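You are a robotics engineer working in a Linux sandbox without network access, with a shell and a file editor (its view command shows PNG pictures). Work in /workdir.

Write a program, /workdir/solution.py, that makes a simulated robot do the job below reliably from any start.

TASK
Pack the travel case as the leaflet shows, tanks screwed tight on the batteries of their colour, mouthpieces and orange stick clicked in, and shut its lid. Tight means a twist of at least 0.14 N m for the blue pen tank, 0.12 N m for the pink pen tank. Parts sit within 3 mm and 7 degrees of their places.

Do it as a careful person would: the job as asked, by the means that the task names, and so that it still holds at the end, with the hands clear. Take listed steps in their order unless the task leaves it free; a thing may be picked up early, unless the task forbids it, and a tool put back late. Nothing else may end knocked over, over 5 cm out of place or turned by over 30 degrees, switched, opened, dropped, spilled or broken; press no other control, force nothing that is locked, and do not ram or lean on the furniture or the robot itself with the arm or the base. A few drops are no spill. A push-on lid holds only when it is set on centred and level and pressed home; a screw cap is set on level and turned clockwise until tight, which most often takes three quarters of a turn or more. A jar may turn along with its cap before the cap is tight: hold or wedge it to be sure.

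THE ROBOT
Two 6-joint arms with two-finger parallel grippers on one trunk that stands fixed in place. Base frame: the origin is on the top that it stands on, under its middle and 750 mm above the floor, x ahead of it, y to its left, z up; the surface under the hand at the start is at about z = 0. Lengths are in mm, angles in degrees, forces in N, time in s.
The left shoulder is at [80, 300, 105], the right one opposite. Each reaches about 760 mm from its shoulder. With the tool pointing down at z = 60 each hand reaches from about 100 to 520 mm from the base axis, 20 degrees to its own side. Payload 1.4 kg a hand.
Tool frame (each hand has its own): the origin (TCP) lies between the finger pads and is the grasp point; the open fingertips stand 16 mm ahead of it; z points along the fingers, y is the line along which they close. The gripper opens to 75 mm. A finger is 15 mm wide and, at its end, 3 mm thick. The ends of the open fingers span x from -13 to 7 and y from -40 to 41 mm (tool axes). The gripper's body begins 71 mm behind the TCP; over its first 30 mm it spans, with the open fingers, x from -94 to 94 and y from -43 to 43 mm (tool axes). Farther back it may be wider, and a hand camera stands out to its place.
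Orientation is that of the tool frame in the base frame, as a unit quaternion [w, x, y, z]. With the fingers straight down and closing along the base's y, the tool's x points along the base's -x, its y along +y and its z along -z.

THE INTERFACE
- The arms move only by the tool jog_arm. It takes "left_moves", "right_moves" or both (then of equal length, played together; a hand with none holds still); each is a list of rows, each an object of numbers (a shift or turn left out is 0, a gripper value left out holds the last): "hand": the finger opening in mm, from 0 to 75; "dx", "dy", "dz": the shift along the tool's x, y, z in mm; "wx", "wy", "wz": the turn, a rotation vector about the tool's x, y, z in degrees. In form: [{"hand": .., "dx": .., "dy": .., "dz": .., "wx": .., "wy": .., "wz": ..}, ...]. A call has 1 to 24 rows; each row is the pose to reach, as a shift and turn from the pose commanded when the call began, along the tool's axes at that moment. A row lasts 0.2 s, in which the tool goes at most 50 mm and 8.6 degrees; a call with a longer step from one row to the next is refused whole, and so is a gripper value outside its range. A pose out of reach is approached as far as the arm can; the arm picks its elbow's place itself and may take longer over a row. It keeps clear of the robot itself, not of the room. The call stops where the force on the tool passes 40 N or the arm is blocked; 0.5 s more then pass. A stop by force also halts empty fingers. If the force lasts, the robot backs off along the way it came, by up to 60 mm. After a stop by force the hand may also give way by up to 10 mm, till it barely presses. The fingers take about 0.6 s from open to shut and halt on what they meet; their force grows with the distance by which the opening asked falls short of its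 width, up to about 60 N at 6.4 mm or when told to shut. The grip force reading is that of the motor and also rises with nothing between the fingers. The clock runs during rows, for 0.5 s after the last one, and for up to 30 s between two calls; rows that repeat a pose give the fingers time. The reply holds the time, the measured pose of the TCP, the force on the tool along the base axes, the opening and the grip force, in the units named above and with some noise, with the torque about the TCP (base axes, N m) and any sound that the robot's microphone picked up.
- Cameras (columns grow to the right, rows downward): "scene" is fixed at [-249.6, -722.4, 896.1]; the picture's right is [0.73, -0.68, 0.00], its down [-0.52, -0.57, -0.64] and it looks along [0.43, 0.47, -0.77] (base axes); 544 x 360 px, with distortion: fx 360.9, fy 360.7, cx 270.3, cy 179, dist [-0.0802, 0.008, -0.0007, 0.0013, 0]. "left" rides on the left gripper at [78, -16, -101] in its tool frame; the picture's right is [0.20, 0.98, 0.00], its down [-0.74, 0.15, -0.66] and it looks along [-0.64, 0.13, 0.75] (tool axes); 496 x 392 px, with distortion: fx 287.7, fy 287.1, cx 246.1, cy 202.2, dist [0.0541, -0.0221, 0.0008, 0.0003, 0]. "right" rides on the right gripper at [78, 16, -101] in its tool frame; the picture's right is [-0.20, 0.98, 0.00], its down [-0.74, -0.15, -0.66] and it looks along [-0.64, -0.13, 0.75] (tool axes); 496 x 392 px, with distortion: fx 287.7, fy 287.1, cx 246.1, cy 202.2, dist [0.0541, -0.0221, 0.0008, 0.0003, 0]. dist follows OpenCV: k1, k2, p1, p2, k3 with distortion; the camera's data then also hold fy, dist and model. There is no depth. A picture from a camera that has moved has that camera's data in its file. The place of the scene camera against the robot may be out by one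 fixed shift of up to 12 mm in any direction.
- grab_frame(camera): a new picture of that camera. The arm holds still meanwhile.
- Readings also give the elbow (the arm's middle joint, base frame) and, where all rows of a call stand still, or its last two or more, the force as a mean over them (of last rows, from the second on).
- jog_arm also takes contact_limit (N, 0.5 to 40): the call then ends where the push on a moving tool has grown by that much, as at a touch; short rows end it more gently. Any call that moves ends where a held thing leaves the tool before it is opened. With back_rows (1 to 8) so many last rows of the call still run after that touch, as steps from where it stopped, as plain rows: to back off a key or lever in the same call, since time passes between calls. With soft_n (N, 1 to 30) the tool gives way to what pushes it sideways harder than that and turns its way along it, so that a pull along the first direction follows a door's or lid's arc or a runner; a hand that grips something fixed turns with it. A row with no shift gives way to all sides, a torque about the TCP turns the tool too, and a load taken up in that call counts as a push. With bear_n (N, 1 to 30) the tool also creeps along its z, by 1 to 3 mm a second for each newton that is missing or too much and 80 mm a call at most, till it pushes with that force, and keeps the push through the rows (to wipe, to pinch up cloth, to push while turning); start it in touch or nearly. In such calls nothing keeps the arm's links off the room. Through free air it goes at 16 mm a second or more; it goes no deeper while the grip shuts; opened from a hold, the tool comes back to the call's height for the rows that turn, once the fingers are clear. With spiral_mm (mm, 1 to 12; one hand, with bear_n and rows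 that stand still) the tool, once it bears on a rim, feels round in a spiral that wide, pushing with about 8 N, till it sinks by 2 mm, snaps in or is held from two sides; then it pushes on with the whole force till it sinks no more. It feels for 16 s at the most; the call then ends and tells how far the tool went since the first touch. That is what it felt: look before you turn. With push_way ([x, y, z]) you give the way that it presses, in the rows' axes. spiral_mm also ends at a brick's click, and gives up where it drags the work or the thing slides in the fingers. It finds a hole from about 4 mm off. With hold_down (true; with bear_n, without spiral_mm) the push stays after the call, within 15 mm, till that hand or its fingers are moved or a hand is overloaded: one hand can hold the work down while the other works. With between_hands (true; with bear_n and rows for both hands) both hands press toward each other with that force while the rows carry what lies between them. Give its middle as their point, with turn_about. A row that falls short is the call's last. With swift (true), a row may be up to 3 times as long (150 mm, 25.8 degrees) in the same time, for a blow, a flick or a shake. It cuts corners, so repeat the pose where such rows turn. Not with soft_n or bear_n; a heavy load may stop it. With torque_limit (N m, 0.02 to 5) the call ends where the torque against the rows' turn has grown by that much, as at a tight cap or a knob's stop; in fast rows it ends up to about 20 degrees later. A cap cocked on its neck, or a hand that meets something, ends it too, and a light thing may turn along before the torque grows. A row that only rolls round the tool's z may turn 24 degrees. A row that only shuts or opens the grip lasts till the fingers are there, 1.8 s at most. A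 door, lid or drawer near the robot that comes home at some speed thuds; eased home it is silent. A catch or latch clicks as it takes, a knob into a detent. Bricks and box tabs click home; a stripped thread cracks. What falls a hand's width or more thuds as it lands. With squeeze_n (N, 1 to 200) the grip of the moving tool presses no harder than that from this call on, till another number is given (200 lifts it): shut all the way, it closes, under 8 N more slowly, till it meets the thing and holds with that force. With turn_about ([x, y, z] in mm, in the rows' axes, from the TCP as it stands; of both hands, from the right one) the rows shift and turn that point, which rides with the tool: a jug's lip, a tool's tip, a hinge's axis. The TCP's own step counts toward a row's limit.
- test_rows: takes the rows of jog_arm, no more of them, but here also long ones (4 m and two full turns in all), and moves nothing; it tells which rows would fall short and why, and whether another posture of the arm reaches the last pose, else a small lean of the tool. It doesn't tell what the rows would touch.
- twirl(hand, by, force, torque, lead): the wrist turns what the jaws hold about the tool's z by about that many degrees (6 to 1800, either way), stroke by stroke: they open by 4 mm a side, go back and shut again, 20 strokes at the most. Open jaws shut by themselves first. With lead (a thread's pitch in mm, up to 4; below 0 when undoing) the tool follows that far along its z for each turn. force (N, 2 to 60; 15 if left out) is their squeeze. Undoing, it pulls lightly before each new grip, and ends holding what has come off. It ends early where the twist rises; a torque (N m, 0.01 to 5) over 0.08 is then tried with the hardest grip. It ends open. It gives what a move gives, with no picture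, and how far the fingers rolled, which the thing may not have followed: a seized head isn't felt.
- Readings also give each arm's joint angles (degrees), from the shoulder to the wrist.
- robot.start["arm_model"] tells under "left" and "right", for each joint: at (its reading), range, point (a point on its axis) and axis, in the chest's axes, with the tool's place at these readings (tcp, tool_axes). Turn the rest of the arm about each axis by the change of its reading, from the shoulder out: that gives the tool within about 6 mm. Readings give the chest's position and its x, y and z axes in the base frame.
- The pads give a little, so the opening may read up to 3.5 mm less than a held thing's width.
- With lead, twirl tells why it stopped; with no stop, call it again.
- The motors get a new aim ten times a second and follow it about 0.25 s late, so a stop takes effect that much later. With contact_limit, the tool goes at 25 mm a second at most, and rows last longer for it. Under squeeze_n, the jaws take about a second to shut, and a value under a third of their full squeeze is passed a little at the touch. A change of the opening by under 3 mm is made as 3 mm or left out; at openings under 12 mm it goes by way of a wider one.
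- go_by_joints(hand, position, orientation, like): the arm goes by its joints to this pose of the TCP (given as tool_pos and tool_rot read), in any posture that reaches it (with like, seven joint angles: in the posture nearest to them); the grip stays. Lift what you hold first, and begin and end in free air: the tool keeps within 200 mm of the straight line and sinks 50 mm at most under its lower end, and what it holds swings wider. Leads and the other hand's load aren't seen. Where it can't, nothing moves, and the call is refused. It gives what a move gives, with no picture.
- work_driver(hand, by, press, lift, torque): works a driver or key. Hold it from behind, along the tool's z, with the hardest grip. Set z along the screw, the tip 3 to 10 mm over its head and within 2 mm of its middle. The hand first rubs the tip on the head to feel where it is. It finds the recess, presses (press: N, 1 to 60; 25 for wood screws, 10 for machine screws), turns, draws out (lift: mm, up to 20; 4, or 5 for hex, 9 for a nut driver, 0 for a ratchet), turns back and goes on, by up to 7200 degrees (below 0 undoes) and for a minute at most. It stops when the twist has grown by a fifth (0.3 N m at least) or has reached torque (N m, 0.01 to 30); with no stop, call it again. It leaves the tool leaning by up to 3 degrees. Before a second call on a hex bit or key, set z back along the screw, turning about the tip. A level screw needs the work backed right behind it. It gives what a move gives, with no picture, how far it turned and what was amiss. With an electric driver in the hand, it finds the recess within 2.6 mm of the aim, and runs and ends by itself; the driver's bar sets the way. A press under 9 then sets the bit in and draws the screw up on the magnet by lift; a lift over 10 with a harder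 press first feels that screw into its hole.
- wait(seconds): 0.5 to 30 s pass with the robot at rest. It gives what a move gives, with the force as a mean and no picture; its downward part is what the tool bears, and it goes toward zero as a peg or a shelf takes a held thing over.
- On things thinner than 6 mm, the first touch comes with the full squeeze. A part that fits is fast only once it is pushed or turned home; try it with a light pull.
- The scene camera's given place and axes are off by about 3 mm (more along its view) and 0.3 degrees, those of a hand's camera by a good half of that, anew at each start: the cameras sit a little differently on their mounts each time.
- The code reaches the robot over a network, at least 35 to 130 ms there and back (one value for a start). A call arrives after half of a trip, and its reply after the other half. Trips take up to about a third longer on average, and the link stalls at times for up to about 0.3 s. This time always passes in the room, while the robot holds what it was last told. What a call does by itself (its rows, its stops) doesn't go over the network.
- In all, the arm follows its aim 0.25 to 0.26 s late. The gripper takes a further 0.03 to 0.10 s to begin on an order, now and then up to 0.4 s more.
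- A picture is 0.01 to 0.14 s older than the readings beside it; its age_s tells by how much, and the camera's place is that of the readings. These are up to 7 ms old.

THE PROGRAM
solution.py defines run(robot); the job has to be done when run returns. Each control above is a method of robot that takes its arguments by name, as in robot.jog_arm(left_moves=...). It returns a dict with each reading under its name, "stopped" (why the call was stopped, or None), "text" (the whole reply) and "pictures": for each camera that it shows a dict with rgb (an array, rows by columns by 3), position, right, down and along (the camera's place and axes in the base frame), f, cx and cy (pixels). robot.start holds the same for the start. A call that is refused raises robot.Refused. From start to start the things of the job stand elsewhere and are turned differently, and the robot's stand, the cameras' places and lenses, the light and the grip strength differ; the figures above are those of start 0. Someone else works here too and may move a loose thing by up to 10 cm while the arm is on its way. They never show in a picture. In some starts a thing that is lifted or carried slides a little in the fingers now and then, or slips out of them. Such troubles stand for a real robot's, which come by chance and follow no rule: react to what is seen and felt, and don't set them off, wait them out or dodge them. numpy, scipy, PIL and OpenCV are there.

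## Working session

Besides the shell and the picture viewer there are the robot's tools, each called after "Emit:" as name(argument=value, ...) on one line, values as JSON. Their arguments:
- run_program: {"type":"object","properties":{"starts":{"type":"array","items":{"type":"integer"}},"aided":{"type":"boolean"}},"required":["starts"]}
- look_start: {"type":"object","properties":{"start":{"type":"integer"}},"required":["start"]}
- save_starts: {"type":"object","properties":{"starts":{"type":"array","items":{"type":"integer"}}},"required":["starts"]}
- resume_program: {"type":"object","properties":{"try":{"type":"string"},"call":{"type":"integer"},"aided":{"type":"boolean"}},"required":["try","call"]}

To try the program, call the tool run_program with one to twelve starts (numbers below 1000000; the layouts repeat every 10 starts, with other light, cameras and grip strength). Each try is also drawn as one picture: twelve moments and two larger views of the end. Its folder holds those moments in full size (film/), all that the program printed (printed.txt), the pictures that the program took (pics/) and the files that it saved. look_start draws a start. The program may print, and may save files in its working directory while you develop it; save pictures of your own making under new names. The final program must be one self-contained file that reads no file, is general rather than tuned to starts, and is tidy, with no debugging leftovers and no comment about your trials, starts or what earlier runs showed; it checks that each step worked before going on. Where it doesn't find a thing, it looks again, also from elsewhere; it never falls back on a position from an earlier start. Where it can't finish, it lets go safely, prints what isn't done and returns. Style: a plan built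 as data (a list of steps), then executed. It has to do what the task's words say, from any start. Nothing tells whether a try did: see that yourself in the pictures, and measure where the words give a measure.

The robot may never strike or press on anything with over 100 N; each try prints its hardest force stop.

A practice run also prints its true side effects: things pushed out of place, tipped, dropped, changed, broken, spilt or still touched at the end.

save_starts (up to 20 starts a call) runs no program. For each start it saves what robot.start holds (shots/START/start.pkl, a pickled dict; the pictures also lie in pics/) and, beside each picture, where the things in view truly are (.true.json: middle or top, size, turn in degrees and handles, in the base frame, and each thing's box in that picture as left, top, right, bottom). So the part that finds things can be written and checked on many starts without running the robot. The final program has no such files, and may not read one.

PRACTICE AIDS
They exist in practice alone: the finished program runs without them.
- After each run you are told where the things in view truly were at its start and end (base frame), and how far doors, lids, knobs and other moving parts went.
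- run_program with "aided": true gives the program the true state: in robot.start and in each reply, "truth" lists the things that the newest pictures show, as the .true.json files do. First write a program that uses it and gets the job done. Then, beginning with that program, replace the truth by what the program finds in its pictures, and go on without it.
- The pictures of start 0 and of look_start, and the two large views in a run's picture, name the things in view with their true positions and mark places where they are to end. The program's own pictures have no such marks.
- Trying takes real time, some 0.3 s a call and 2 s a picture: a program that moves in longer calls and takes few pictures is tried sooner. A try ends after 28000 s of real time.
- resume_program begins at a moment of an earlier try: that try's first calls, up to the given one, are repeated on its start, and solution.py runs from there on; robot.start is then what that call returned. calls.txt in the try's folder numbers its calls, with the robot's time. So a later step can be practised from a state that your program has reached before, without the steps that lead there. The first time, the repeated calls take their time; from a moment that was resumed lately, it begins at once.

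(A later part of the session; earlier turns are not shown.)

```bash
cd /workdir; python3 drops.py 40 | sed 's/offe [0-9. ]*, //g; s/\.[0-9][0-9]\([] ]\)/\1/g' | cut -c1-330
```

```text
85 74 blue battery [230 94 197] true ([302.0, 48.0, 7.0], 90): 109:?0 313 [319 47 -11] sure 0 303, sure 0 293, grip 12.70, meet 62 39.76, grip 12.70, meet 38 27.63, grip 12.50, grip 12.70, grip 12.70, grip 12.70, grip 12.70, grip 12.70, grip 12.70, grip 12.70,  True
85 379 pink battery [213 58 162] true ([246.0, 97.0, 27.0], 90): 415:?0 195 [225 98 -162] sure 0 309, sure 0 255, grip 12.90, meet 63 40.19, grip 12.70,  True
85 663 car plug [256 -292 100] true ([281.0, -319.0, 32.0], 90): 696:?0 48 [90 -296 -91] sure 0 85, 701:?0 41 [231 -343 171] sure 0 0, 707:?0 49 [287 -347 171] sure 0 41, 712:?0 48 [154 -138 -94] sure 0 48, sure 0 0, 719:?0 112 [427 -50 96] sure 0 105, sure 0 74, 728:?0 46 [90 -369 92] sure 0 87, 733:?0 49 [283 -351 170] sure 0 
85 902 wall plug [245 -82 138] true ([258.0, 38.0, 254.0], 48): 930:?0 81 [268 -83 -95] sure 0 94, sure 0 106, grip 21.10, meet 71 21.62, grip 9.10, meet 71 29.43, grip 29.30,  True
85 1019 coil 1 [195 -163 130] true ([217.0, -183.0, 27.0], 93): 1050:?0 76 [215 -173 118] sure 0 73, sure 0 70, <no room to take the coil 1> <no room to take the coil 1> <no room to take the coil 1>  False
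85 1148 coil 3 [214 -372 122] true ([217.0, -183.0, 27.0], 93): 1176:?0 61 [182 -347 -6] sure 0 48, 1181:?0 51 [214 -324 170] 1185:?1 14 [-16 -632 -48] sure 0 51, 1190:?0 54 [214 -182 -158] sure 0 46, sure 0 39, 1197:?0 52 [208 -389 178] sure 0 48, . 1205:?0 68 [440 6 -79] sure 0 68, . 1214:?0 64 [398 172 -179] sure 0 5, 1220:?0
85 1311 brown refill [283 -377 176] true ([612.0, -273.0, 10.0], 90): 1339:?0 27 [219 -417 -91] sure 0 38, . 1347:?0 45 [282 -349 74] 1350:?0 57 [178 -324 84] sure 0 47, . 1361:?0 87 [492 -25 7] . . . 1375:?1 28 [483 171 71] <the left hand was held up on its way> <the left hand was held up on its way> <the left hand was held up 
85 1471 yellow refill [211 -364 105] true ([191.0, -368.0, 10.0], 90): . 1502:?0 124 [192 -364 167] sure 0 121, sure 0 125, <no room to take the yellow refill> <no room to take the yellow refill> <no room to take the yellow refill>  False
86 79 blue battery [230 80 299] true ([360.0, 122.0, 7.0], 90): 114:?0 323 [336 146 123] sure 0 327, sure 0 246, grip 13.00, meet 49 44.25, grip 12.80, meet 38 26.93, grip 12.30, grip 12.80, grip 12.80, grip 12.80, grip 12.80, grip 12.80, grip 13.00,  True
86 372 pink battery [212 61 166] true ([235.0, 88.0, 27.0], 90): 406:?0 241 [205 98 163] sure 0 278, sure 0 212, grip 13.00, meet 56 39.64, grip 12.80,  True
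86 626 car plug [122 -448 72] true ([107.0, -446.0, 10.0], 90): 660:?0 121 [113 -440 -98] sure 0 119, sure 0 124, <no room to take the car plug> <no room to take the car plug> <no room to take the car plug>  False
86 835 wall plug [241 -48 172] true ([289.0, -40.0, 16.0], 76): 864:?0 97 [255 -9 141] sure 0 63, 870:?0 92 [255 -8 138] sure 0 58, 875:?0 83 [250 -10 144] sure 0 56, . 886:?0 65 [248 -20 161] sure 0 81, . 894:?0 31 [215 -410 -150] sure 0 18, . 902:?0 61 [416 196 -89] 906:?1 12 [-8 -660 -62] sure 0 29, . 915:?0 28 [195 655 -173]
86 1119 coil 1 [217 -425 134] true ([233.0, -434.0, 51.0], 90): 1148:?0 68 [244 -426 8] sure 0 72, sure 0 62, grip 9.70, 1174:?0 87 [283 58 75] sure 0 80, sure 0 77, grip 9.70, meet 67 14.99, grip 9.70,  True
86 1282 coil 3 [256 -350 141] true ([350.0, -348.0, 6.0], 90): 1310:?1 29 [350 -335 13] sure 0 67, sure 0 78, <no free way for the right hand> <no free way for the right hand> <no free way for the right hand>  False
86 1419 brown refill [307 -355 91] true ([334.0, -531.0, 10.0], 90): 1447:?0 124 [331 -430 -48] sure 0 118, sure 0 0, 1454:?0 14 [206 -384 16] sure 0 36, 1459:?0 142 [338 -524 -136] sure 0 115, sure 0 127, grip 17.60, . <the brown refill has rolled away> <the left hand was held up on its way> <the left hand was held up on its wa
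86 1608 yellow refill [203 -284 83] true ([202.0, -281.0, 32.0], 74): 1636:?0 84 [201 -276 98] 1639:?0 77 [189 -288 -169] sure 0 66, . 1649:?0 75 [287 18 56] 1654:?0 10 [-15 -654 -85] 1658:?0 52 [234 -5 147] . 1665:?0 72 [293 -7 -47] 1670:?0 81 [276 -2 -105] 1674:?0 103 [269 347 169] sure 0 54, . 1682:?0 13 [73 514 -96] sure 0 3
88 80 blue battery [261 78 263] true ([315.0, 0.0, 7.0], 90): 116:?0 271 [317 -15 -46] sure 0 335, sure 0 315, grip 12.80, meet 53 43.56, grip 12.80, meet 38 27.57, grip 12.40, grip 12.70, grip 12.90, grip 12.80, grip 12.80, grip 12.80, grip 13.00,  True
88 370 pink battery [220 52 221] true ([213.0, 83.0, 27.0], 90): 405:?0 227 [191 97 127] sure 0 267, sure 0 304, grip 12.80, meet 46 44.24, grip 12.80,  True
88 645 car plug [241 -251 88] true ([275.0, -239.0, 32.0], 90): 680:?0 30 [299 -125 85] sure 0 74, sure 0 42, 689:?0 33 [143 -288 -124] sure 0 46, 694:?0 96 [225 -227 -96] 697:?0 48 [187 -53 -1] sure 0 46, sure 0 41, <no room to take the car plug> <no room to take the car plug> <no room to take the car plug>  False
88 845 wall plug [220 -59 164] true ([281.0, -33.0, 16.0], 76): 873:?0 116 [237 -35 -176] sure 0 113, sure 0 40, 881:?0 66 [237 -31 175] sure 0 88, sure 0 39, 889:?0 90 [238 -32 177] sure 0 71, 895:?0 78 [240 -44 -160] sure 0 50, . . . 910:?0 71 [315 324 72] sure 0 60, 916:?0 80 [301 298 -14] . 922:?0 35 [198 -556 -114] sure 0 3
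88 1103 coil 1 [216 -327 159] true ([243.0, -359.0, 6.0], 90): 1132:?0 77 [238 -364 -27] sure 0 77, sure 0 80, grip 9.70, 1162:?0 82 [258 -55 108] sure 0 66, sure 0 59, <no room to take the coil 1> <the fallen part isn't where it was> <the fallen part isn't where it was>  False
88 1289 coil 3 [197 -319 133] true ([224.0, -325.0, 6.0], 90): 1317:?0 71 [221 -326 -0] sure 0 41, sure 0 64, <no room to take the coil 3> <no room to take the coil 3> <no room to take the coil 3>  False
88 1415 brown refill [272 -375 162] true ([322.0, -431.0, 39.0], 90): 1443:?0 119 [314 -432 -45] sure 0 111, sure 0 135, grip 13.20, 1472:?0 116 [303 -66 -56] sure 0 111, sure 0 132, <no room to take the brown refill> <the fallen part isn't where it was> <the fallen part isn't where it was>  False
88 1592 yellow refill [207 -339 103] true ([195.0, -370.0, 9.0], 90): 1620:?0 124 [184 -372 -153] sure 0 117, sure 0 130, <no room to take the yellow refill> <no room to take the yellow refill> <no room to take the yellow refill>  False
97 72 blue battery [238 -350 162] true ([240.0, -325.0, 27.0], 90): 106:?0 127 [246 -302 77] sure 0 285, sure 0 295, grip 12.60, 133:?0 350 [327 -39 81] sure 0 319, sure 0 240, grip 12.80, meet 104 40.07, grip 12.80, meet 37 27.20, grip 12.20, grip 12.80, grip 12.80, grip 12.80, grip 12.80, grip 12.80, grip 12.80,  True
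97 383 pink battery [273 -270 221] true ([227.0, -262.0, 27.0], 90): 417:?0 225 [201 -259 5] sure 0 166, 422:?0 160 [209 -258 -175] sure 0 233, sure 0 303, grip 12.80, 447:?0 306 [319 -43 100] sure 0 284, sure 0 236, grip 12.80, meet 105 40.51, grip 12.80,  True
97 679 car plug [232 27 73] true ([248.0, 66.0, 10.0], 90): 712:?0 92 [257 -120 87] sure 0 93, 717:?0 55 [35 216 89] sure 0 66, 723:?0 90 [250 83 93] sure 0 59, 729:?0 59 [106 -155 89] sure 0 49, 734:?0 40 [275 -3 89] sure 0 0, 739:?0 49 [79 290 93] sure 0 62, . 747:?0 47 [176 -173 175] sure 0 0, 752:?0 51 [271 -130 88] sure 0 0
97 960 wall plug [223 -91 142] true ([243.0, -108.0, 38.0], 90): 989:?0 122 [210 -82 150] sure 0 111, sure 0 91, grip 29.20, meet 129 25.65, grip 9.00, meet 147 16.50, grip 29.20,  True
97 1077 coil 1 [200 -31 123] true ([281.0, -24.0, 27.0], 89): 1105:?0 74 [272 -15 147] sure 0 82, sure 0 87, grip 9.60, meet 102 15.93, grip 9.60,  True
97 1242 coil 3 [241 86 85] true None: 1270:?0 64 [250 13 -91] sure 0 43, 1275:?0 55 [239 138 -105] sure 0 39, 1281:?0 35 [212 15 -135] sure 0 30, 1287:?0 52 [212 22 155] 1290:?0 18 [451 -204 85] sure 0 46, 1295:?0 32 [221 423 93] sure 0 51, 1300:?0 50 [233 423 92] sure 0 50, . 1309:?0 48 [453 -294 -88] 1312:?0 53 [59 555 -18] su
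97 1551 brown refill [241 186 97] true ([255.0, 179.0, 54.0], 91): 1579:?0 144 [249 183 -5] sure 0 107, sure 0 138, grip 13.20, 1602:?0 144 [326 53 -64] sure 0 138, sure 0 122, grip 17.60, meet 85 10.49, grip 13.20,  True
97 1695 yellow refill [214 45 138] true ([269.0, -226.0, -740.0], 90): . . 1730:?0 47 [209 13 -145] sure 0 44, 1735:?0 85 [232 13 173] . 1741:?0 29 [203 410 -177] sure 0 46, . . . 1755:?0 33 [58 599 -23] sure 0 64, 1760:?0 37 [251 424 -89] sure 0 31, 1766:?0 43 [75 -655 -116] 1769:?0 19 [456 -486 -85] sure 0 34, <the yellow refi
```

```bash
cd /workdir && ls && wc -l src/*.py
```

```text
an.py
bias.py
case_ba.py
case_ba2.py
case_f.pkl
case_l.pkl
case_v.pkl
col1.py
ctl1.py
ctl2.py
ctl3.py
dims.py
dims2.py
drops.py
dry.sh
ed.py
err1.py
err2.py
ev.py
evscene.py
exp
explore_lib.py
fake.py
final.py
final_v35.py
fing.py
fing2.py
fr1.py
fr2.py
fr3.py
hold1.py
hold2.py
hold_v.pkl
kin_fit.py
lag.py
ld.py
lidopt.py
lidopt2.py
mk.sh
mkset.py
mont.py
moved.py
near.py
pics
prof.py
res.py
rs.sh
runs
scan.py
sets.py
shots
slides.py
solution.py
src
src_v26
src_v28
src_v33
src_v36
st.pkl
start0
stats.py
t.py
tq.py
tr.sh
trace.txt
truth.pkl
truth.py
ts1.py
tune.py
tw.py
v
verify.py
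xl.py
   160 src/a_kin.py
   169 src/b_vis.py
   170 src/c_shapes.py
   160 src/d_things.py
    60 src/e_search.py
    83 src/f_belief.py
   313 src/g_world.py
   183 src/h_arm.py
   148 src/i_find.py
   501 src/j_hands.py
   268 src/k_job.py
    33 src/l_run.py
    52 src/x_bot.py
  2300 total
```

```bash
cd /workdir && cat src/j_hands.py
```

```text
# ---------------------------------------------------------------- taking and setting parts

FINGERTIP, HOVER, TILT = 16.3, 12.0, 9.0
ALL_ROUND = range(0, 360, 10)
LOST = "lost"

# How a part is taken: tool poses in its frame, its width between the pads, the squeeze, how far it is lifted out,
# and what speaks against this grip where there are several.
Grip = namedtuple("Grip", "poses width force lift cost", defaults=[0])
# A hole: what it is in, where its mouth is on that, its depth, the yaws at which its part goes in, how many degrees the
# part is then turned, and with how many newtons at the most it is pushed till it clicks.
Hole = namedtuple("Hole", "base entry depth yaws turn click", defaults=[ALL_ROUND, 0, 0])
# Where a part lies in the case; where along it and how far past its axis it is held; its width there; from how far above
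# its seat it is let go; and, for a square part, the corner of its pocket that has the least x and y.
Bed = namedtuple("Bed", "seat station past width drop corner")


def rings(*sizes):
    """The middle of a plane and, for each (radius, count), a ring of points round it."""
    return [(0.0, 0.0)] + [(r * math.cos(a), r * math.sin(a)) for r, count in sizes for a in np.arange(count) * 2 * np.pi / count]


def from_above(height, yaws=ALL_ROUND, lean=0.0):
    """Tool poses in a standing part's frame, with the fingertips down to that height on it."""
    return [shift(z=height) @ spin(Z, yaw) @ spin(Y, 180 - lean) @ shift(z=-FINGERTIP) for yaw in yaws]


def leaning_grips(height, width, force, lift, leans, turns=(ALL_ROUND,)):
    """Grips from above, one for each lean of the hand (the first is liked best) and each set of yaws."""
    return [Grip(from_above(height, yaws, lean), width, force, lift, abs(lean - leans[0]) / 2) for lean in leans for yaws in turns]


def from_the_side(station, past, yaws=ALL_ROUND, way=1, lean=0.0):
    """Tool poses in a part's frame, across its axis and with the fingertips so far past it; x runs that way along it."""
    return [shift(z=station) @ spin(Z, yaw) @ spin(Y, -90 * way) @ shift(z=past) @ spin(Y, -lean) @ shift(z=-FINGERTIP) for yaw in yaws]


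def for_laying(bed, lean, way=1):
    """Tool poses in a part's frame with which it can be laid on its bed."""
    return from_the_side(bed.station - way * lean / 6, bed.past, (90, 270) if bed.corner else ALL_ROUND, way, lean)


def raised(T, mm):
    return shift(z=mm) @ T


def tipped(corner, tilt):
    """A turn about a corner that raises what lies toward +x and +y of it."""
    return frame(corner) @ spin(X, tilt) @ spin(Y, -tilt) @ inv(frame(corner))


def between_pads(local, shape):
    """A part's pose in the tool's frame, once the pads have squared it up between them."""
    axis = local[:3, 2]
    if isinstance(shape, Round):
        face = unit(Y - axis[1] * axis)
    else:
        face = max((sign * local[:3, k] for k in (0, 1) for sign in (-1, 1)), key=lambda v: v[1])
    pivot = local[:3, 3] + axis * ((10 * Z - local[:3, 3]) @ axis)
    return frame(pivot * vec(1, 0, 1), turn(np.degrees(np.cross(face, Y)))) @ frame(-pivot) @ local


def trusted(fit):
    return fit.share > 0.55 and fit.count > 10


def seated(fit):
    return np.linalg.norm(fit.miss[:3]) < 2.8 and np.linalg.norm(fit.miss[3:]) < 6


class Hands(Cell):
    def body_of(self, thing):
        while isinstance(thing.parent, Thing):
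            thing = thing.parent
        return thing

    def root_of(self, thing):
        """The part that a thing is fitted to and that stands by itself, or the thing."""
        while isinstance(thing.parent, Thing) and thing.parent.parent is not None:
            thing = thing.parent
        return thing

    def ends_of(self, part):
        """The two ends of a part with all that is fitted to it, in its frame."""
        return np.outer((0, max(T[2, 3] + thing.shape.length for thing, T in self.world.family(part))), Z)

    # ------------------------------------------------------------ seeing parts

    def see_part(self, view, part):
        """Note how a part stands or lies in its place."""
        part = self.root_of(part)
        if part.seat[2, 2] < 0.5:
            play, leans = (0.2, 0.4, 1.5, 1, 0.3, 0.5), rings()
        elif part.shape.length > 60:
            play, leans = (0.4, 0.4, 0.1, 2, 2, 0.5), rings((2, 6), (4, 10), (6.2, 12), (8.5, 16))
        else:
            play, leans = (0.4, 0.4, 0.1, 0.8, 0.8, 0.5), rings()
        fit = self.world.fit_part(view, part, part.seat, part.seat @ shift(z=8), play, [(0, 0, 0, a, b, 0) for a, b in leans])
        trace("part", part.name, fit.share, fit.count, fit.miss)
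        if trusted(fit):
            part.local, part.untouched = fit.local, False

    def see_load(self, view, part):
        """Note how a part sits between the fingers; that it has slid is believed once it is plain or has been seen twice."""
        fit, hunch, part.hunch = self.world.fit_held(view, part), part.hunch, None
        if fit.share < 0.72:
            slid = self.world.fit_slid(view, part)
            trace("slid?", part.name, fit.share, fit.count, slid.share, slid.count, slid.miss)
            if slid.share > 0.7 and slid.count > 1.15 * fit.count + 4:
                ends = self.ends_of(part)
                again = hunch is not None and np.abs(apply(hunch, ends) - apply(slid.local, ends)).max() < 2
                if not again and slid.count < fit.count + 25:
                    part.hunch = slid.local
                    return
                trace("slid!")
                part.seat, fit = slid.local, slid
        trace("load", part.name, fit.share, fit.count, fit.miss, fit.local[:3, 3], fit.local[:3, 2] * 57.3)
        if trusted(fit):
            part.local = between_pads(fit.local, part.shape) if isinstance(part.shape, Block) else fit.local

    def spot(self, arm, part, rolls):
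        """Fit a part at its seat, from one place after another till it is seen to be there; gives the last good fit, or None."""
        world, body, found = self.world, self.body_of(part), None
        pivot = frame(apply(part.seat, self.ends_of(part).mean(0)))
        tries = [(0, 0, z, 0, 0, 0) for z in (0, 3, 6)] + [(0, 0, 4, 0, a, 0) for a in (-4, 4)]
        for roll in rolls:
            view = self.see(arm, body) if roll is None else self.overlook(arm, world.pose(part.parent) @ pivot, (25, 25), 190, 20, roll)
            if roll is None or self.sight(view, body):
                fit = world.fit_part(view, part, part.seat, pivot, (1, 0.6, 3, 2, 2, 0.7), tries)
                trace("placed", part.name, fit.share, fit.count, fit.miss)
                if trusted(fit):
                    found = fit
                    if seated(fit):
                        break
        return found

    def check_place(self, arm, part):
        """See that a part that was let go has come to rest in its place."""
        fit = self.spot(arm, part, (None, 40, -40))
        if fit is None or not seated(fit):
            if fit is not None:
                part.put(part.parent, fit.local)
            raise Trouble(f"the {part.name} isn't in its place")

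    # ------------------------------------------------------------ one hand

    def close_on(self, arm, part, width, force):
        """Shut the fingers on a part, and see by their opening that they have it."""
        got = arm.grip(0, force)
        trace("grip", part.name, got)
        if got < 3 and isinstance(part.parent, Thing):
            part.put(LOST, self.world.pose(part))
        if not -3 < got - width < 5:
            raise Trouble(f"the {arm.hand} hand missed the {part.name}")

    def attach(self, part, arm):
        part.put(arm.hand, between_pads(inv(arm.pose) @ self.world.pose(part), part.shape))

    def way_to_take(self, arm, part, grip, later=lambda hold: []):
        """The pose for gripping and one above it; later gives, for a way to hold the part, poses that must be in reach too."""
        here = self.world.pose(part)
        ways = [(0.02 * abs(arm.roll(here @ G)) - hover, [here @ G, raised(here @ G, max(hover, grip.lift))] + later(G))
                for G in grip.poses for hover in (28, 18)]
        return arm.best(ways, grip.width + 18, [thing for thing, _ in self.world.family(part)], checked=2)

    def take(self, arm, part, grip, later=lambda hold: []):
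        """Get a part into a hand, unless it is there."""
        world, other = self.world, self.arms[OTHER[arm.hand]]
        if part.parent == LOST:
            raise Trouble(f"the {part.name} has fallen")
        if part.parent is world.patch and abs(grip.poses[0][2, 2]) > 0.8:
            self.pick_up(other, part, grip)
        if part.parent == other.hand:
            self.hand_over(other, arm, part, grip)
        if part.parent == arm.hand:
            return
        self.park(other)
        poses, _ = self.way_to_take(arm, part, grip, later)
        if poses is None:
            raise Trouble(f"no room to take the {part.name}")
        body, hold = self.body_of(part), inv(world.pose(part)) @ poses[0]
        arm.travel(poses[1], grip.width + 18)
        self.see_part(self.see(arm, body), part)
        arm.slide(world.pose(part) @ hold, 8)
        self.see_part(self.see(arm, body), part)
        arm.settle(world.pose(part) @ hold, across=0.6)
        self.close_on(arm, part, grip.width, grip.force)
        if body is not world.patch:
            world.belief.doubt(body, 0.3, 0.2)
            self.see(arm, body)
        self.attach(part, arm)
        world.belief.doubt(body, 0.3, 0.2)
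        arm.slide(raised(arm.pose, grip.lift), 5)
        self.see_load(arm.look(), part)

    def way_into(self, arm, hold, width, hole):
        """Poses above a hole and on the way down into it, for a part that the tool has at hold."""
        def goal(gap, yaw):
            return mouth @ shift(z=gap) @ spin(Z, yaw) @ hold

        mouth = self.world.pose(hole.base) @ hole.entry
        ways = [(0.02 * abs(arm.roll(goal(0, yaw - hole.turn / 2))),
                 [goal(HOVER, yaw)] + [goal(-0.6 * hole.depth, yaw - a) for a in range(0, hole.turn + 1, 30)] + [goal(-hole.depth, yaw)])
                for yaw in hole.yaws]
        return arm.best(ways, width + 7, [hole.base] if hole.base.parent else [], loaded=False, checked=-1)

    def fetch(self, arm, part, grips, hole):
        """Take a part by the grip that leaves the most room, both where it stands and at the hole, and set it in there."""
        def merit(grip):
            return self.way_to_take(arm, part, grip)[1] + self.way_into(arm, grip.poses[0], grip.width, hole)[1] - grip.cost

        grip = max(grips, key=merit) if isinstance(part.parent, Thing) else grips[0]
        trace("lean", part.name, math.degrees(math.asin(-grip.poses[0][2, 0])))
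        self.take(arm, part, grip)
        self.insert(arm, part, hole)

    def insert(self, arm, part, hole):
        """Bring a held part's lower end into a hole, feeling round for it where it isn't met at once."""
        base, entry, depth, click = hole.base, hole.entry, hole.depth, hole.click
        world, body, root, heard = self.world, self.body_of(base), self.root_of(base), len(self.world.sounds)

        def goal(gap, yaw, aside=(0, 0)):
            return world.pose(base) @ entry @ shift(*aside, gap) @ spin(Z, yaw) @ inv(part.local)

        def sunk():
            p = (inv(world.pose(base) @ entry) @ world.pose(part))[:3, 3]
            trace("sunk", p, world.force[arm.hand])
            return -p[2]

        def look():
            view = self.see(arm, body)
            if base is not body:
                self.see_part(view, base)
            return view

        def clicks(aside):
            arm.slide(goal(-2, yaw, aside), 2, free=False)
            upright = world.pose(body) @ root.seat @ inv(world.pose(root)) @ goal(0, yaw)
            for _ in range(click // 2 + 4):
                deep, force = sunk(), world.force[arm.hand][2]
                inside = deep - force / 10 > 1.5
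                if "snap" in " ".join(world.sounds[heard:]) or deep - force / 5 > depth + 1 or force > (click if inside else 11):
                    break
                arm.bear(upright if inside else goal(0, yaw, aside), 2.5)
            arm.ease()
            return "snap" in " ".join(world.sounds[heard:])

        def sinks(aside):
            arm.slide(goal(-min(depth, 4) - 1.5, yaw, aside), 2, free=False)
            for _ in range(2):
                if 2 < sunk() < depth - 2:
                    arm.slide(raised(arm.pose, sunk() - depth - 1), 3, free=False)
            return sunk() > max(depth / 2, depth - 3)

        poses, _ = self.way_into(arm, inv(part.local), arm.opening + 1, hole)
        if poses is None:
            raise Trouble(f"no room to set the {part.name}")
        yaw = yaw_of(inv(world.pose(base) @ entry) @ poses[0] @ part.local)
        arm.travel(goal(HOVER, yaw))
        self.see_load(look(), part)
        if part.hunch is not None:
            arm.slide(goal(HOVER, yaw, (8, 8)))
            self.see_load(look(), part)
        for attempt, aside in enumerate(2 * rings() + 2 * rings((0.7, 5)) + rings((1.4, 7))):
            arm.slide(goal(3, yaw, aside), 6, free=attempt == 0)
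            if attempt % 3 == 2:
                self.see_load(look(), part)
            elif attempt < 2 or click:
                look()
            arm.settle(goal(2.5, yaw, aside), part.local[:3, 3], across=0.45)
            trace("ready")
            if clicks(aside) if click else sinks(aside):
                return
        raise Trouble(f"the {part.name} doesn't go in")

    def let_go(self, arm, part, parent, local, wider=10, rise=25):
        arm.ease()
        arm.grip(arm.opening + wider)
        part.put(parent, local)
        arm.slide(raised(arm.pose, rise), 8)

    def lean_for(self, arm, bed):
        """How a hand has to lean along a part to lay it on its bed."""
        ways, case = [], self.world.pose(self.things["case"])
        for lean in (0, 8, 16, 24, -10):
            T = min((bed.seat @ G for G in for_laying(bed, lean)), key=lambda T: T[2, 2])
            dipped = tipped(bed.corner, TILT) @ T if bed.corner else T
            ways.append((abs(lean - 4) / 8, [case @ raised(T, 45), case @ raised(dipped, 20), case @ raised(dipped, 6), case @ T]))
        poses, _ = arm.best(ways, 30, loaded=False, checked=2)
        if poses is None:
            raise Trouble(f"the {arm.hand} hand can't reach into the case")
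        return round(-math.degrees(math.asin((case @ bed.seat)[:3, 2] @ poses[0][:3, 2])))

    def lay(self, arm, part, bed):
        """Lower a part that is held level onto its bed, turned about itself to suit the hand.

        A square part goes in by a corner, which is first dipped in and slid into the pocket's.
        """
        world, case, ends, drop = self.world, self.things["case"], self.ends_of(part), bed.drop
        seat = min((bed.seat @ spin(Z, a) for a in range(0, 360, 180 if bed.corner else 2)), key=lambda T: (T @ inv(part.local))[2, 2])
        clear = FOAM_TOP + part.shape.thickness / 2 - seat[2, 3]

        def goal(gap, aside=(0, 0), tilt=0):
            return world.pose(case) @ shift(*aside, gap) @ tipped(bed.corner or 0 * Z, tilt) @ seat @ inv(part.local)

        def heights():
            off = apply(inv(world.pose(case)) @ world.pose(part), ends) - apply(seat, ends)
            trace("at", off, world.force[arm.hand])
            return off[:, 2]

        tilt, shove = (TILT, 3.2) if bed.corner else (0, 0)
        arm.travel(goal(clear + 22))
        self.see_load(self.see(arm, case), part)
        for aside in np.array([(0, 0), (0, 0), (1, 0), (-1, 0), (0, 1), (0, -1), (2, 0), (-2, 0)]):
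            arm.slide(goal(clear + 4, aside + shove, tilt), 6)
            self.see_load(self.see(arm, case), part)
            arm.settle(goal(clear + 2, aside + shove, tilt), across=0.5)
            trace("ready")
            dip = clear - 4
            if bed.corner:
                arm.slide(goal(clear - 7, aside + shove, tilt), 2, free=False)
                arm.ease()
                dip = (arm.pose - goal(0, aside + shove, tilt))[2, 3]
                trace("dip", dip - clear)
                arm.slide(goal(dip, aside - shove, tilt), 2, free=False)
                trace("cornered", apply(inv(world.pose(case)), arm.pose[:3, 3]) - apply(inv(world.pose(case)), goal(dip, (0, 0), tilt)[:3, 3]))
            arm.follow([goal(dip + f * (drop - 1.5 - dip), aside - shove * (1 - 0.8 * f), tilt * max(1 - 1.5 * f, 0))
                        for f in np.linspace(0, 1, 8)], free=False)
            for _ in range(2):
                if heights().mean() > drop + 1.5:
                    arm.bear(goal(drop, aside), 2.5)
            self.see_load(self.see(arm, case), part)
            if heights().mean() < drop + 2.5 and heights().max() < drop + 4.5:
                self.let_go(arm, part, case, seat, 8)
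                return
        raise Trouble(f"the {part.name} doesn't go into its pocket")

    # ------------------------------------------------------------ two hands

    def meeting(self, giver, taker, part, holds, rolls, spare):
        """Where to hold a part out, and which of the taker's holds suits.

        One hand has the part by its end, at one of the wrist's rolls and with room to roll on; the other comes from the side.
        """
        world, own = self.world, inv(part.local)
        endwise, sidewise = (giver, taker) if abs(own[2, 2]) > 0.8 else (taker, giver)
        pairs = [{giver: own, taker: hold} for hold in holds]
        clear = {arm: world.clearance(arm.hand, 50, partner=False) for arm in (giver, taker)}
        s, ranked = SIDE[endwise.hand], []
        for x, y, z, pitch, roll in itertools.product((260, 300, 340), (-40, 0, 40), (250, 290, 330), (45, 60), rolls):
            T = pointing((x, s * y, z), -50 * s, pitch, roll) @ shift(z=-60)
            joints = {endwise: [endwise.joints(T @ spin(Z, more)) for more in spare]}
            if min(map(joint_room, joints[endwise])) < 5:
                continue
            pair = max(pairs, key=lambda pair: joint_room(inverse(sidewise.hand, T @ inv(pair[endwise]) @ pair[sidewise])))
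            at = T @ inv(pair[endwise])
            joints[sidewise] = [sidewise.joints(at @ pair[sidewise])]
            joints[taker].append(taker.joints(at @ pair[taker] @ shift(z=-45)))
            room = min(map(joint_room, joints[giver] + joints[taker]))
            if room > 5:
                gap = min(clear[arm](np.array(joints[arm])).min() for arm in joints)
                held = world.balls(giver.hand, np.array(joints[giver]), 26, loaded=False)
                between = min(apart(*world.balls(taker.hand, q, 50), *held).min() for q in joints[taker])
                ranked.append((min(room, 15) + min(gap, 40) + 2 * min(between, 25), gap, between, at @ own, pair[taker]))
        _, gap, between, T, hold = max(ranked, key=lambda entry: entry[0], default=(0, 0, 0, None, None))
        trace("meet", gap, between, len(ranked))
        if gap < 20 or between < 6:
            raise Trouble("no room for the hands to meet")
        return T, hold

    def meet(self, giver, taker, part, grip, rolls, spare=(0,)):
        """Hold a part out and close the other hand on it."""
        world = self.world
        self.park(taker)
        T, hold = self.meeting(giver, taker, part, grip.poses, rolls, spare)
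        giver.travel(T)
        self.see_load(giver.look(), part)
        taker.travel(world.pose(part) @ hold @ shift(z=-45), 50)
        for back in (45, 25, 0):
            taker.settle(world.pose(part) @ hold @ shift(z=-back), across=2, along=2)
            fit = world.fit_offered(taker.look(), part)
            trace("offered", fit.share, fit.count, fit.miss)
            if fit.share < 0.4:
                raise Trouble(f"the {part.name} isn't seen in the {giver.hand} hand")
            fit.take()
        taker.settle(world.pose(part) @ hold, across=0.7, along=0.7)
        self.close_on(taker, part, grip.width, grip.force)
        self.attach(part, taker)

    def hand_over(self, giver, taker, part, grip):
        self.meet(giver, taker, part, grip, range(-90, 91, 15 if isinstance(part.shape, Block) else 60))
        self.withdraw(giver)
        self.see_load(taker.look(), part)

    def withdraw(self, arm):
        """Open a hand, draw it back along its fingers and take it out of the way."""
        arm.grip(min(arm.opening + 20, 75))
        arm.slide(arm.pose @ shift(z=-50))
        self.park(arm)

    # ------------------------------------------------------------ after trouble

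    def get_clear(self):
        """Note what has fallen, and bring both hands out from among the things, an empty one first."""
        for arm in self.arms.values():
            arm.ease()
            if arm.load and arm.opening < 3:
                arm.load.put(LOST, arm.pose)
        for part in self.things.values():
            if part.parent is self.world.patch:
                part.put(LOST, self.world.pose(part))
        for arm in sorted(self.arms.values(), key=lambda arm: arm.load is not None):
            if arm.load is None:
                arm.grip(min(arm.opening + 14, 75))
            if self.world.clearance(arm.hand, arm.opening)(arm.q)[0] < 15:
                ways = [raised(arm.pose, mm) if arm.load else arm.pose @ shift(z=-mm) for mm in (45, 30, 15)]
                arm.slide(next((T for T in ways if joint_room(arm.joints(T)) > 0), arm.pose), 6)
            self.park(arm)

    def look_for(self, part):
        """Look for a part that has left the fingers: where it was taken from, then under where it was lost, then all over."""
        world, lost_at = self.world, part.local
        part.put(*part.home)
        arm = self.nearest(world.pose(part)[:3, 3])
        fit = self.spot(arm, part, (0, 40, -40))
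        found = fit is not None and fit.share > 0.65 and fit.count > 25
        self.park(arm)
        places = [lost_at[:3, 3] * vec(1, 1, 0)] + [vec(x, y, 0) for x in (160, 360) for y in range(-500, 501, 200)]
        for p in sorted(places, key=lambda p: np.linalg.norm(p - places[0])):
            if not found:
                part.put(LOST, lost_at)
                found = self.find_near(part, p)
        if not found:
            part.put(LOST, lost_at)

    def find_near(self, part, p):
        """Look for a lying part round a place, and make sure of it from two sides; tells whether it is there."""
        world, arm = self.world, self.nearest(p)
        fit = world.fit_fallen(self.overlook(arm, frame(p), (90, 90), 270, 35, lowest=150), part, p)
        trace("fallen?", part.name, p, fit.share, fit.count, fit.count and fit.place)
        found = fit.share > 0.62
        if found:
            part.put(world.patch, fit.local)
            world.belief.put(world.patch, fit.place, 3, 4)
        for roll in (50, -50):
            if found:
                fit = world.fit_body(self.overlook(arm, world.pose(world.patch), (30, 30), 180, 25, roll), world.patch)
                trace("sure?", fit.share, fit.count, fit.surprise)
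                found = fit.share > 0.66 and fit.count > 25 and fit.surprise < 6
                if found:
                    fit.take()
        self.park(arm)
        return found

    def across(self, part, station, way, leans):
        """The grip from above on a lying part, at a station along it."""
        world = self.world
        room = part.local[2, 3] - world.top_at(*world.pose(part)[:2, 3]) - 2
        holds = [min(from_the_side(station, min(room - abs(lean) / 8, 5.5), range(0, 360, 90), way, lean),
                     key=lambda G: (part.local @ G)[2, 2]) for lean in leans]
        bits = [apply(T, solid.corners) for thing, T in world.family(part) for solid in thing.shape.solids]
        held = np.vstack([bit for bit in bits if bit[:, 2].min() - 4 < station < bit[:, 2].max() + 4])
        return Grip(holds, np.ptp(held @ holds[0][:3, 1]), 40, 30)

    def pick_up(self, arm, part, then):
        """Take a lying part so that its top stays free for the grip then; if need be, it is first laid down more handily."""
        def wanted():
            return self.across(part, min(apply(then.poses[0], FINGERTIP * Z)[2] - 11.5, 0.62 * part.shape.length), 1, (0, -15, -25))

        if self.way_to_take(arm, part, wanted())[0] is None:
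            grips = [self.across(part, share * self.ends_of(part)[1, 2], way, (0, -15, 15, -25, 25, 35))
                     for share in (0.4, 0.25, 0.8) for way in (1, -1)]
            helper, grip = max(itertools.product(self.arms.values(), grips), key=lambda way: self.way_to_take(way[0], part, way[1])[1])
            hold = wanted().poses[0]
            self.take(helper, part, grip)
            self.put_down(helper, lambda P: -3 * min(joint_room(arm.joints(P @ hold)), 15))
            if not self.find_near(part, part.local[:3, 3] * vec(1, 1, 0)):
                raise Trouble(f"the {part.name} has rolled away")
        self.take(arm, part, wanted())

    def put_down(self, arm, cost=lambda _: 0):
        """Set what a hand holds on the bare table beside one of the bodies, where its pose costs least."""
        world, part, ways = self.world, arm.load, []
        x, _, z = part.local[:3, 2]
        level = spin(Y, math.degrees(math.atan(z / x)) if abs(z) < 0.8 else 0)
        corners = [apply(T, solid.corners) for thing, T in world.family(arm.hand) for solid in thing.shape.solids]
        height = apply(level, np.vstack(corners + [(-8, 0, FINGERTIP), (6, 0, FINGERTIP)]))[:, 2].max() + 0.5
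        for body, a, b, roll in itertools.product(world.bodies, (-1, -0.5, 0, 0.5, 1), (-1, 1), range(-120, 121, 20)):
            p = apply(world.pose(body), (a * body.shape.ground[0], b * (body.shape.ground[1] + 45), height))
            T = pointing(p, arm.heading(p), 0, roll) @ level
            if p[0] > 140 and not any(world.top_at(*end[:2]) for end in apply(T @ part.local, self.ends_of(part))):
                ways.append((arm.distance(p) / 100 + cost(T @ part.local), [raised(T, 20), raised(T, 45), T]))
        poses, _ = arm.best(ways, arm.opening + 10, least=8, checked=2)
        if poses is None:
            raise Trouble(f"no room to put the {part.name} down")
        arm.travel(poses[1])
        arm.slide(poses[2], 3, free=False)
        self.let_go(arm, part, LOST, poses[2], rise=45)
        self.park(arm)
```

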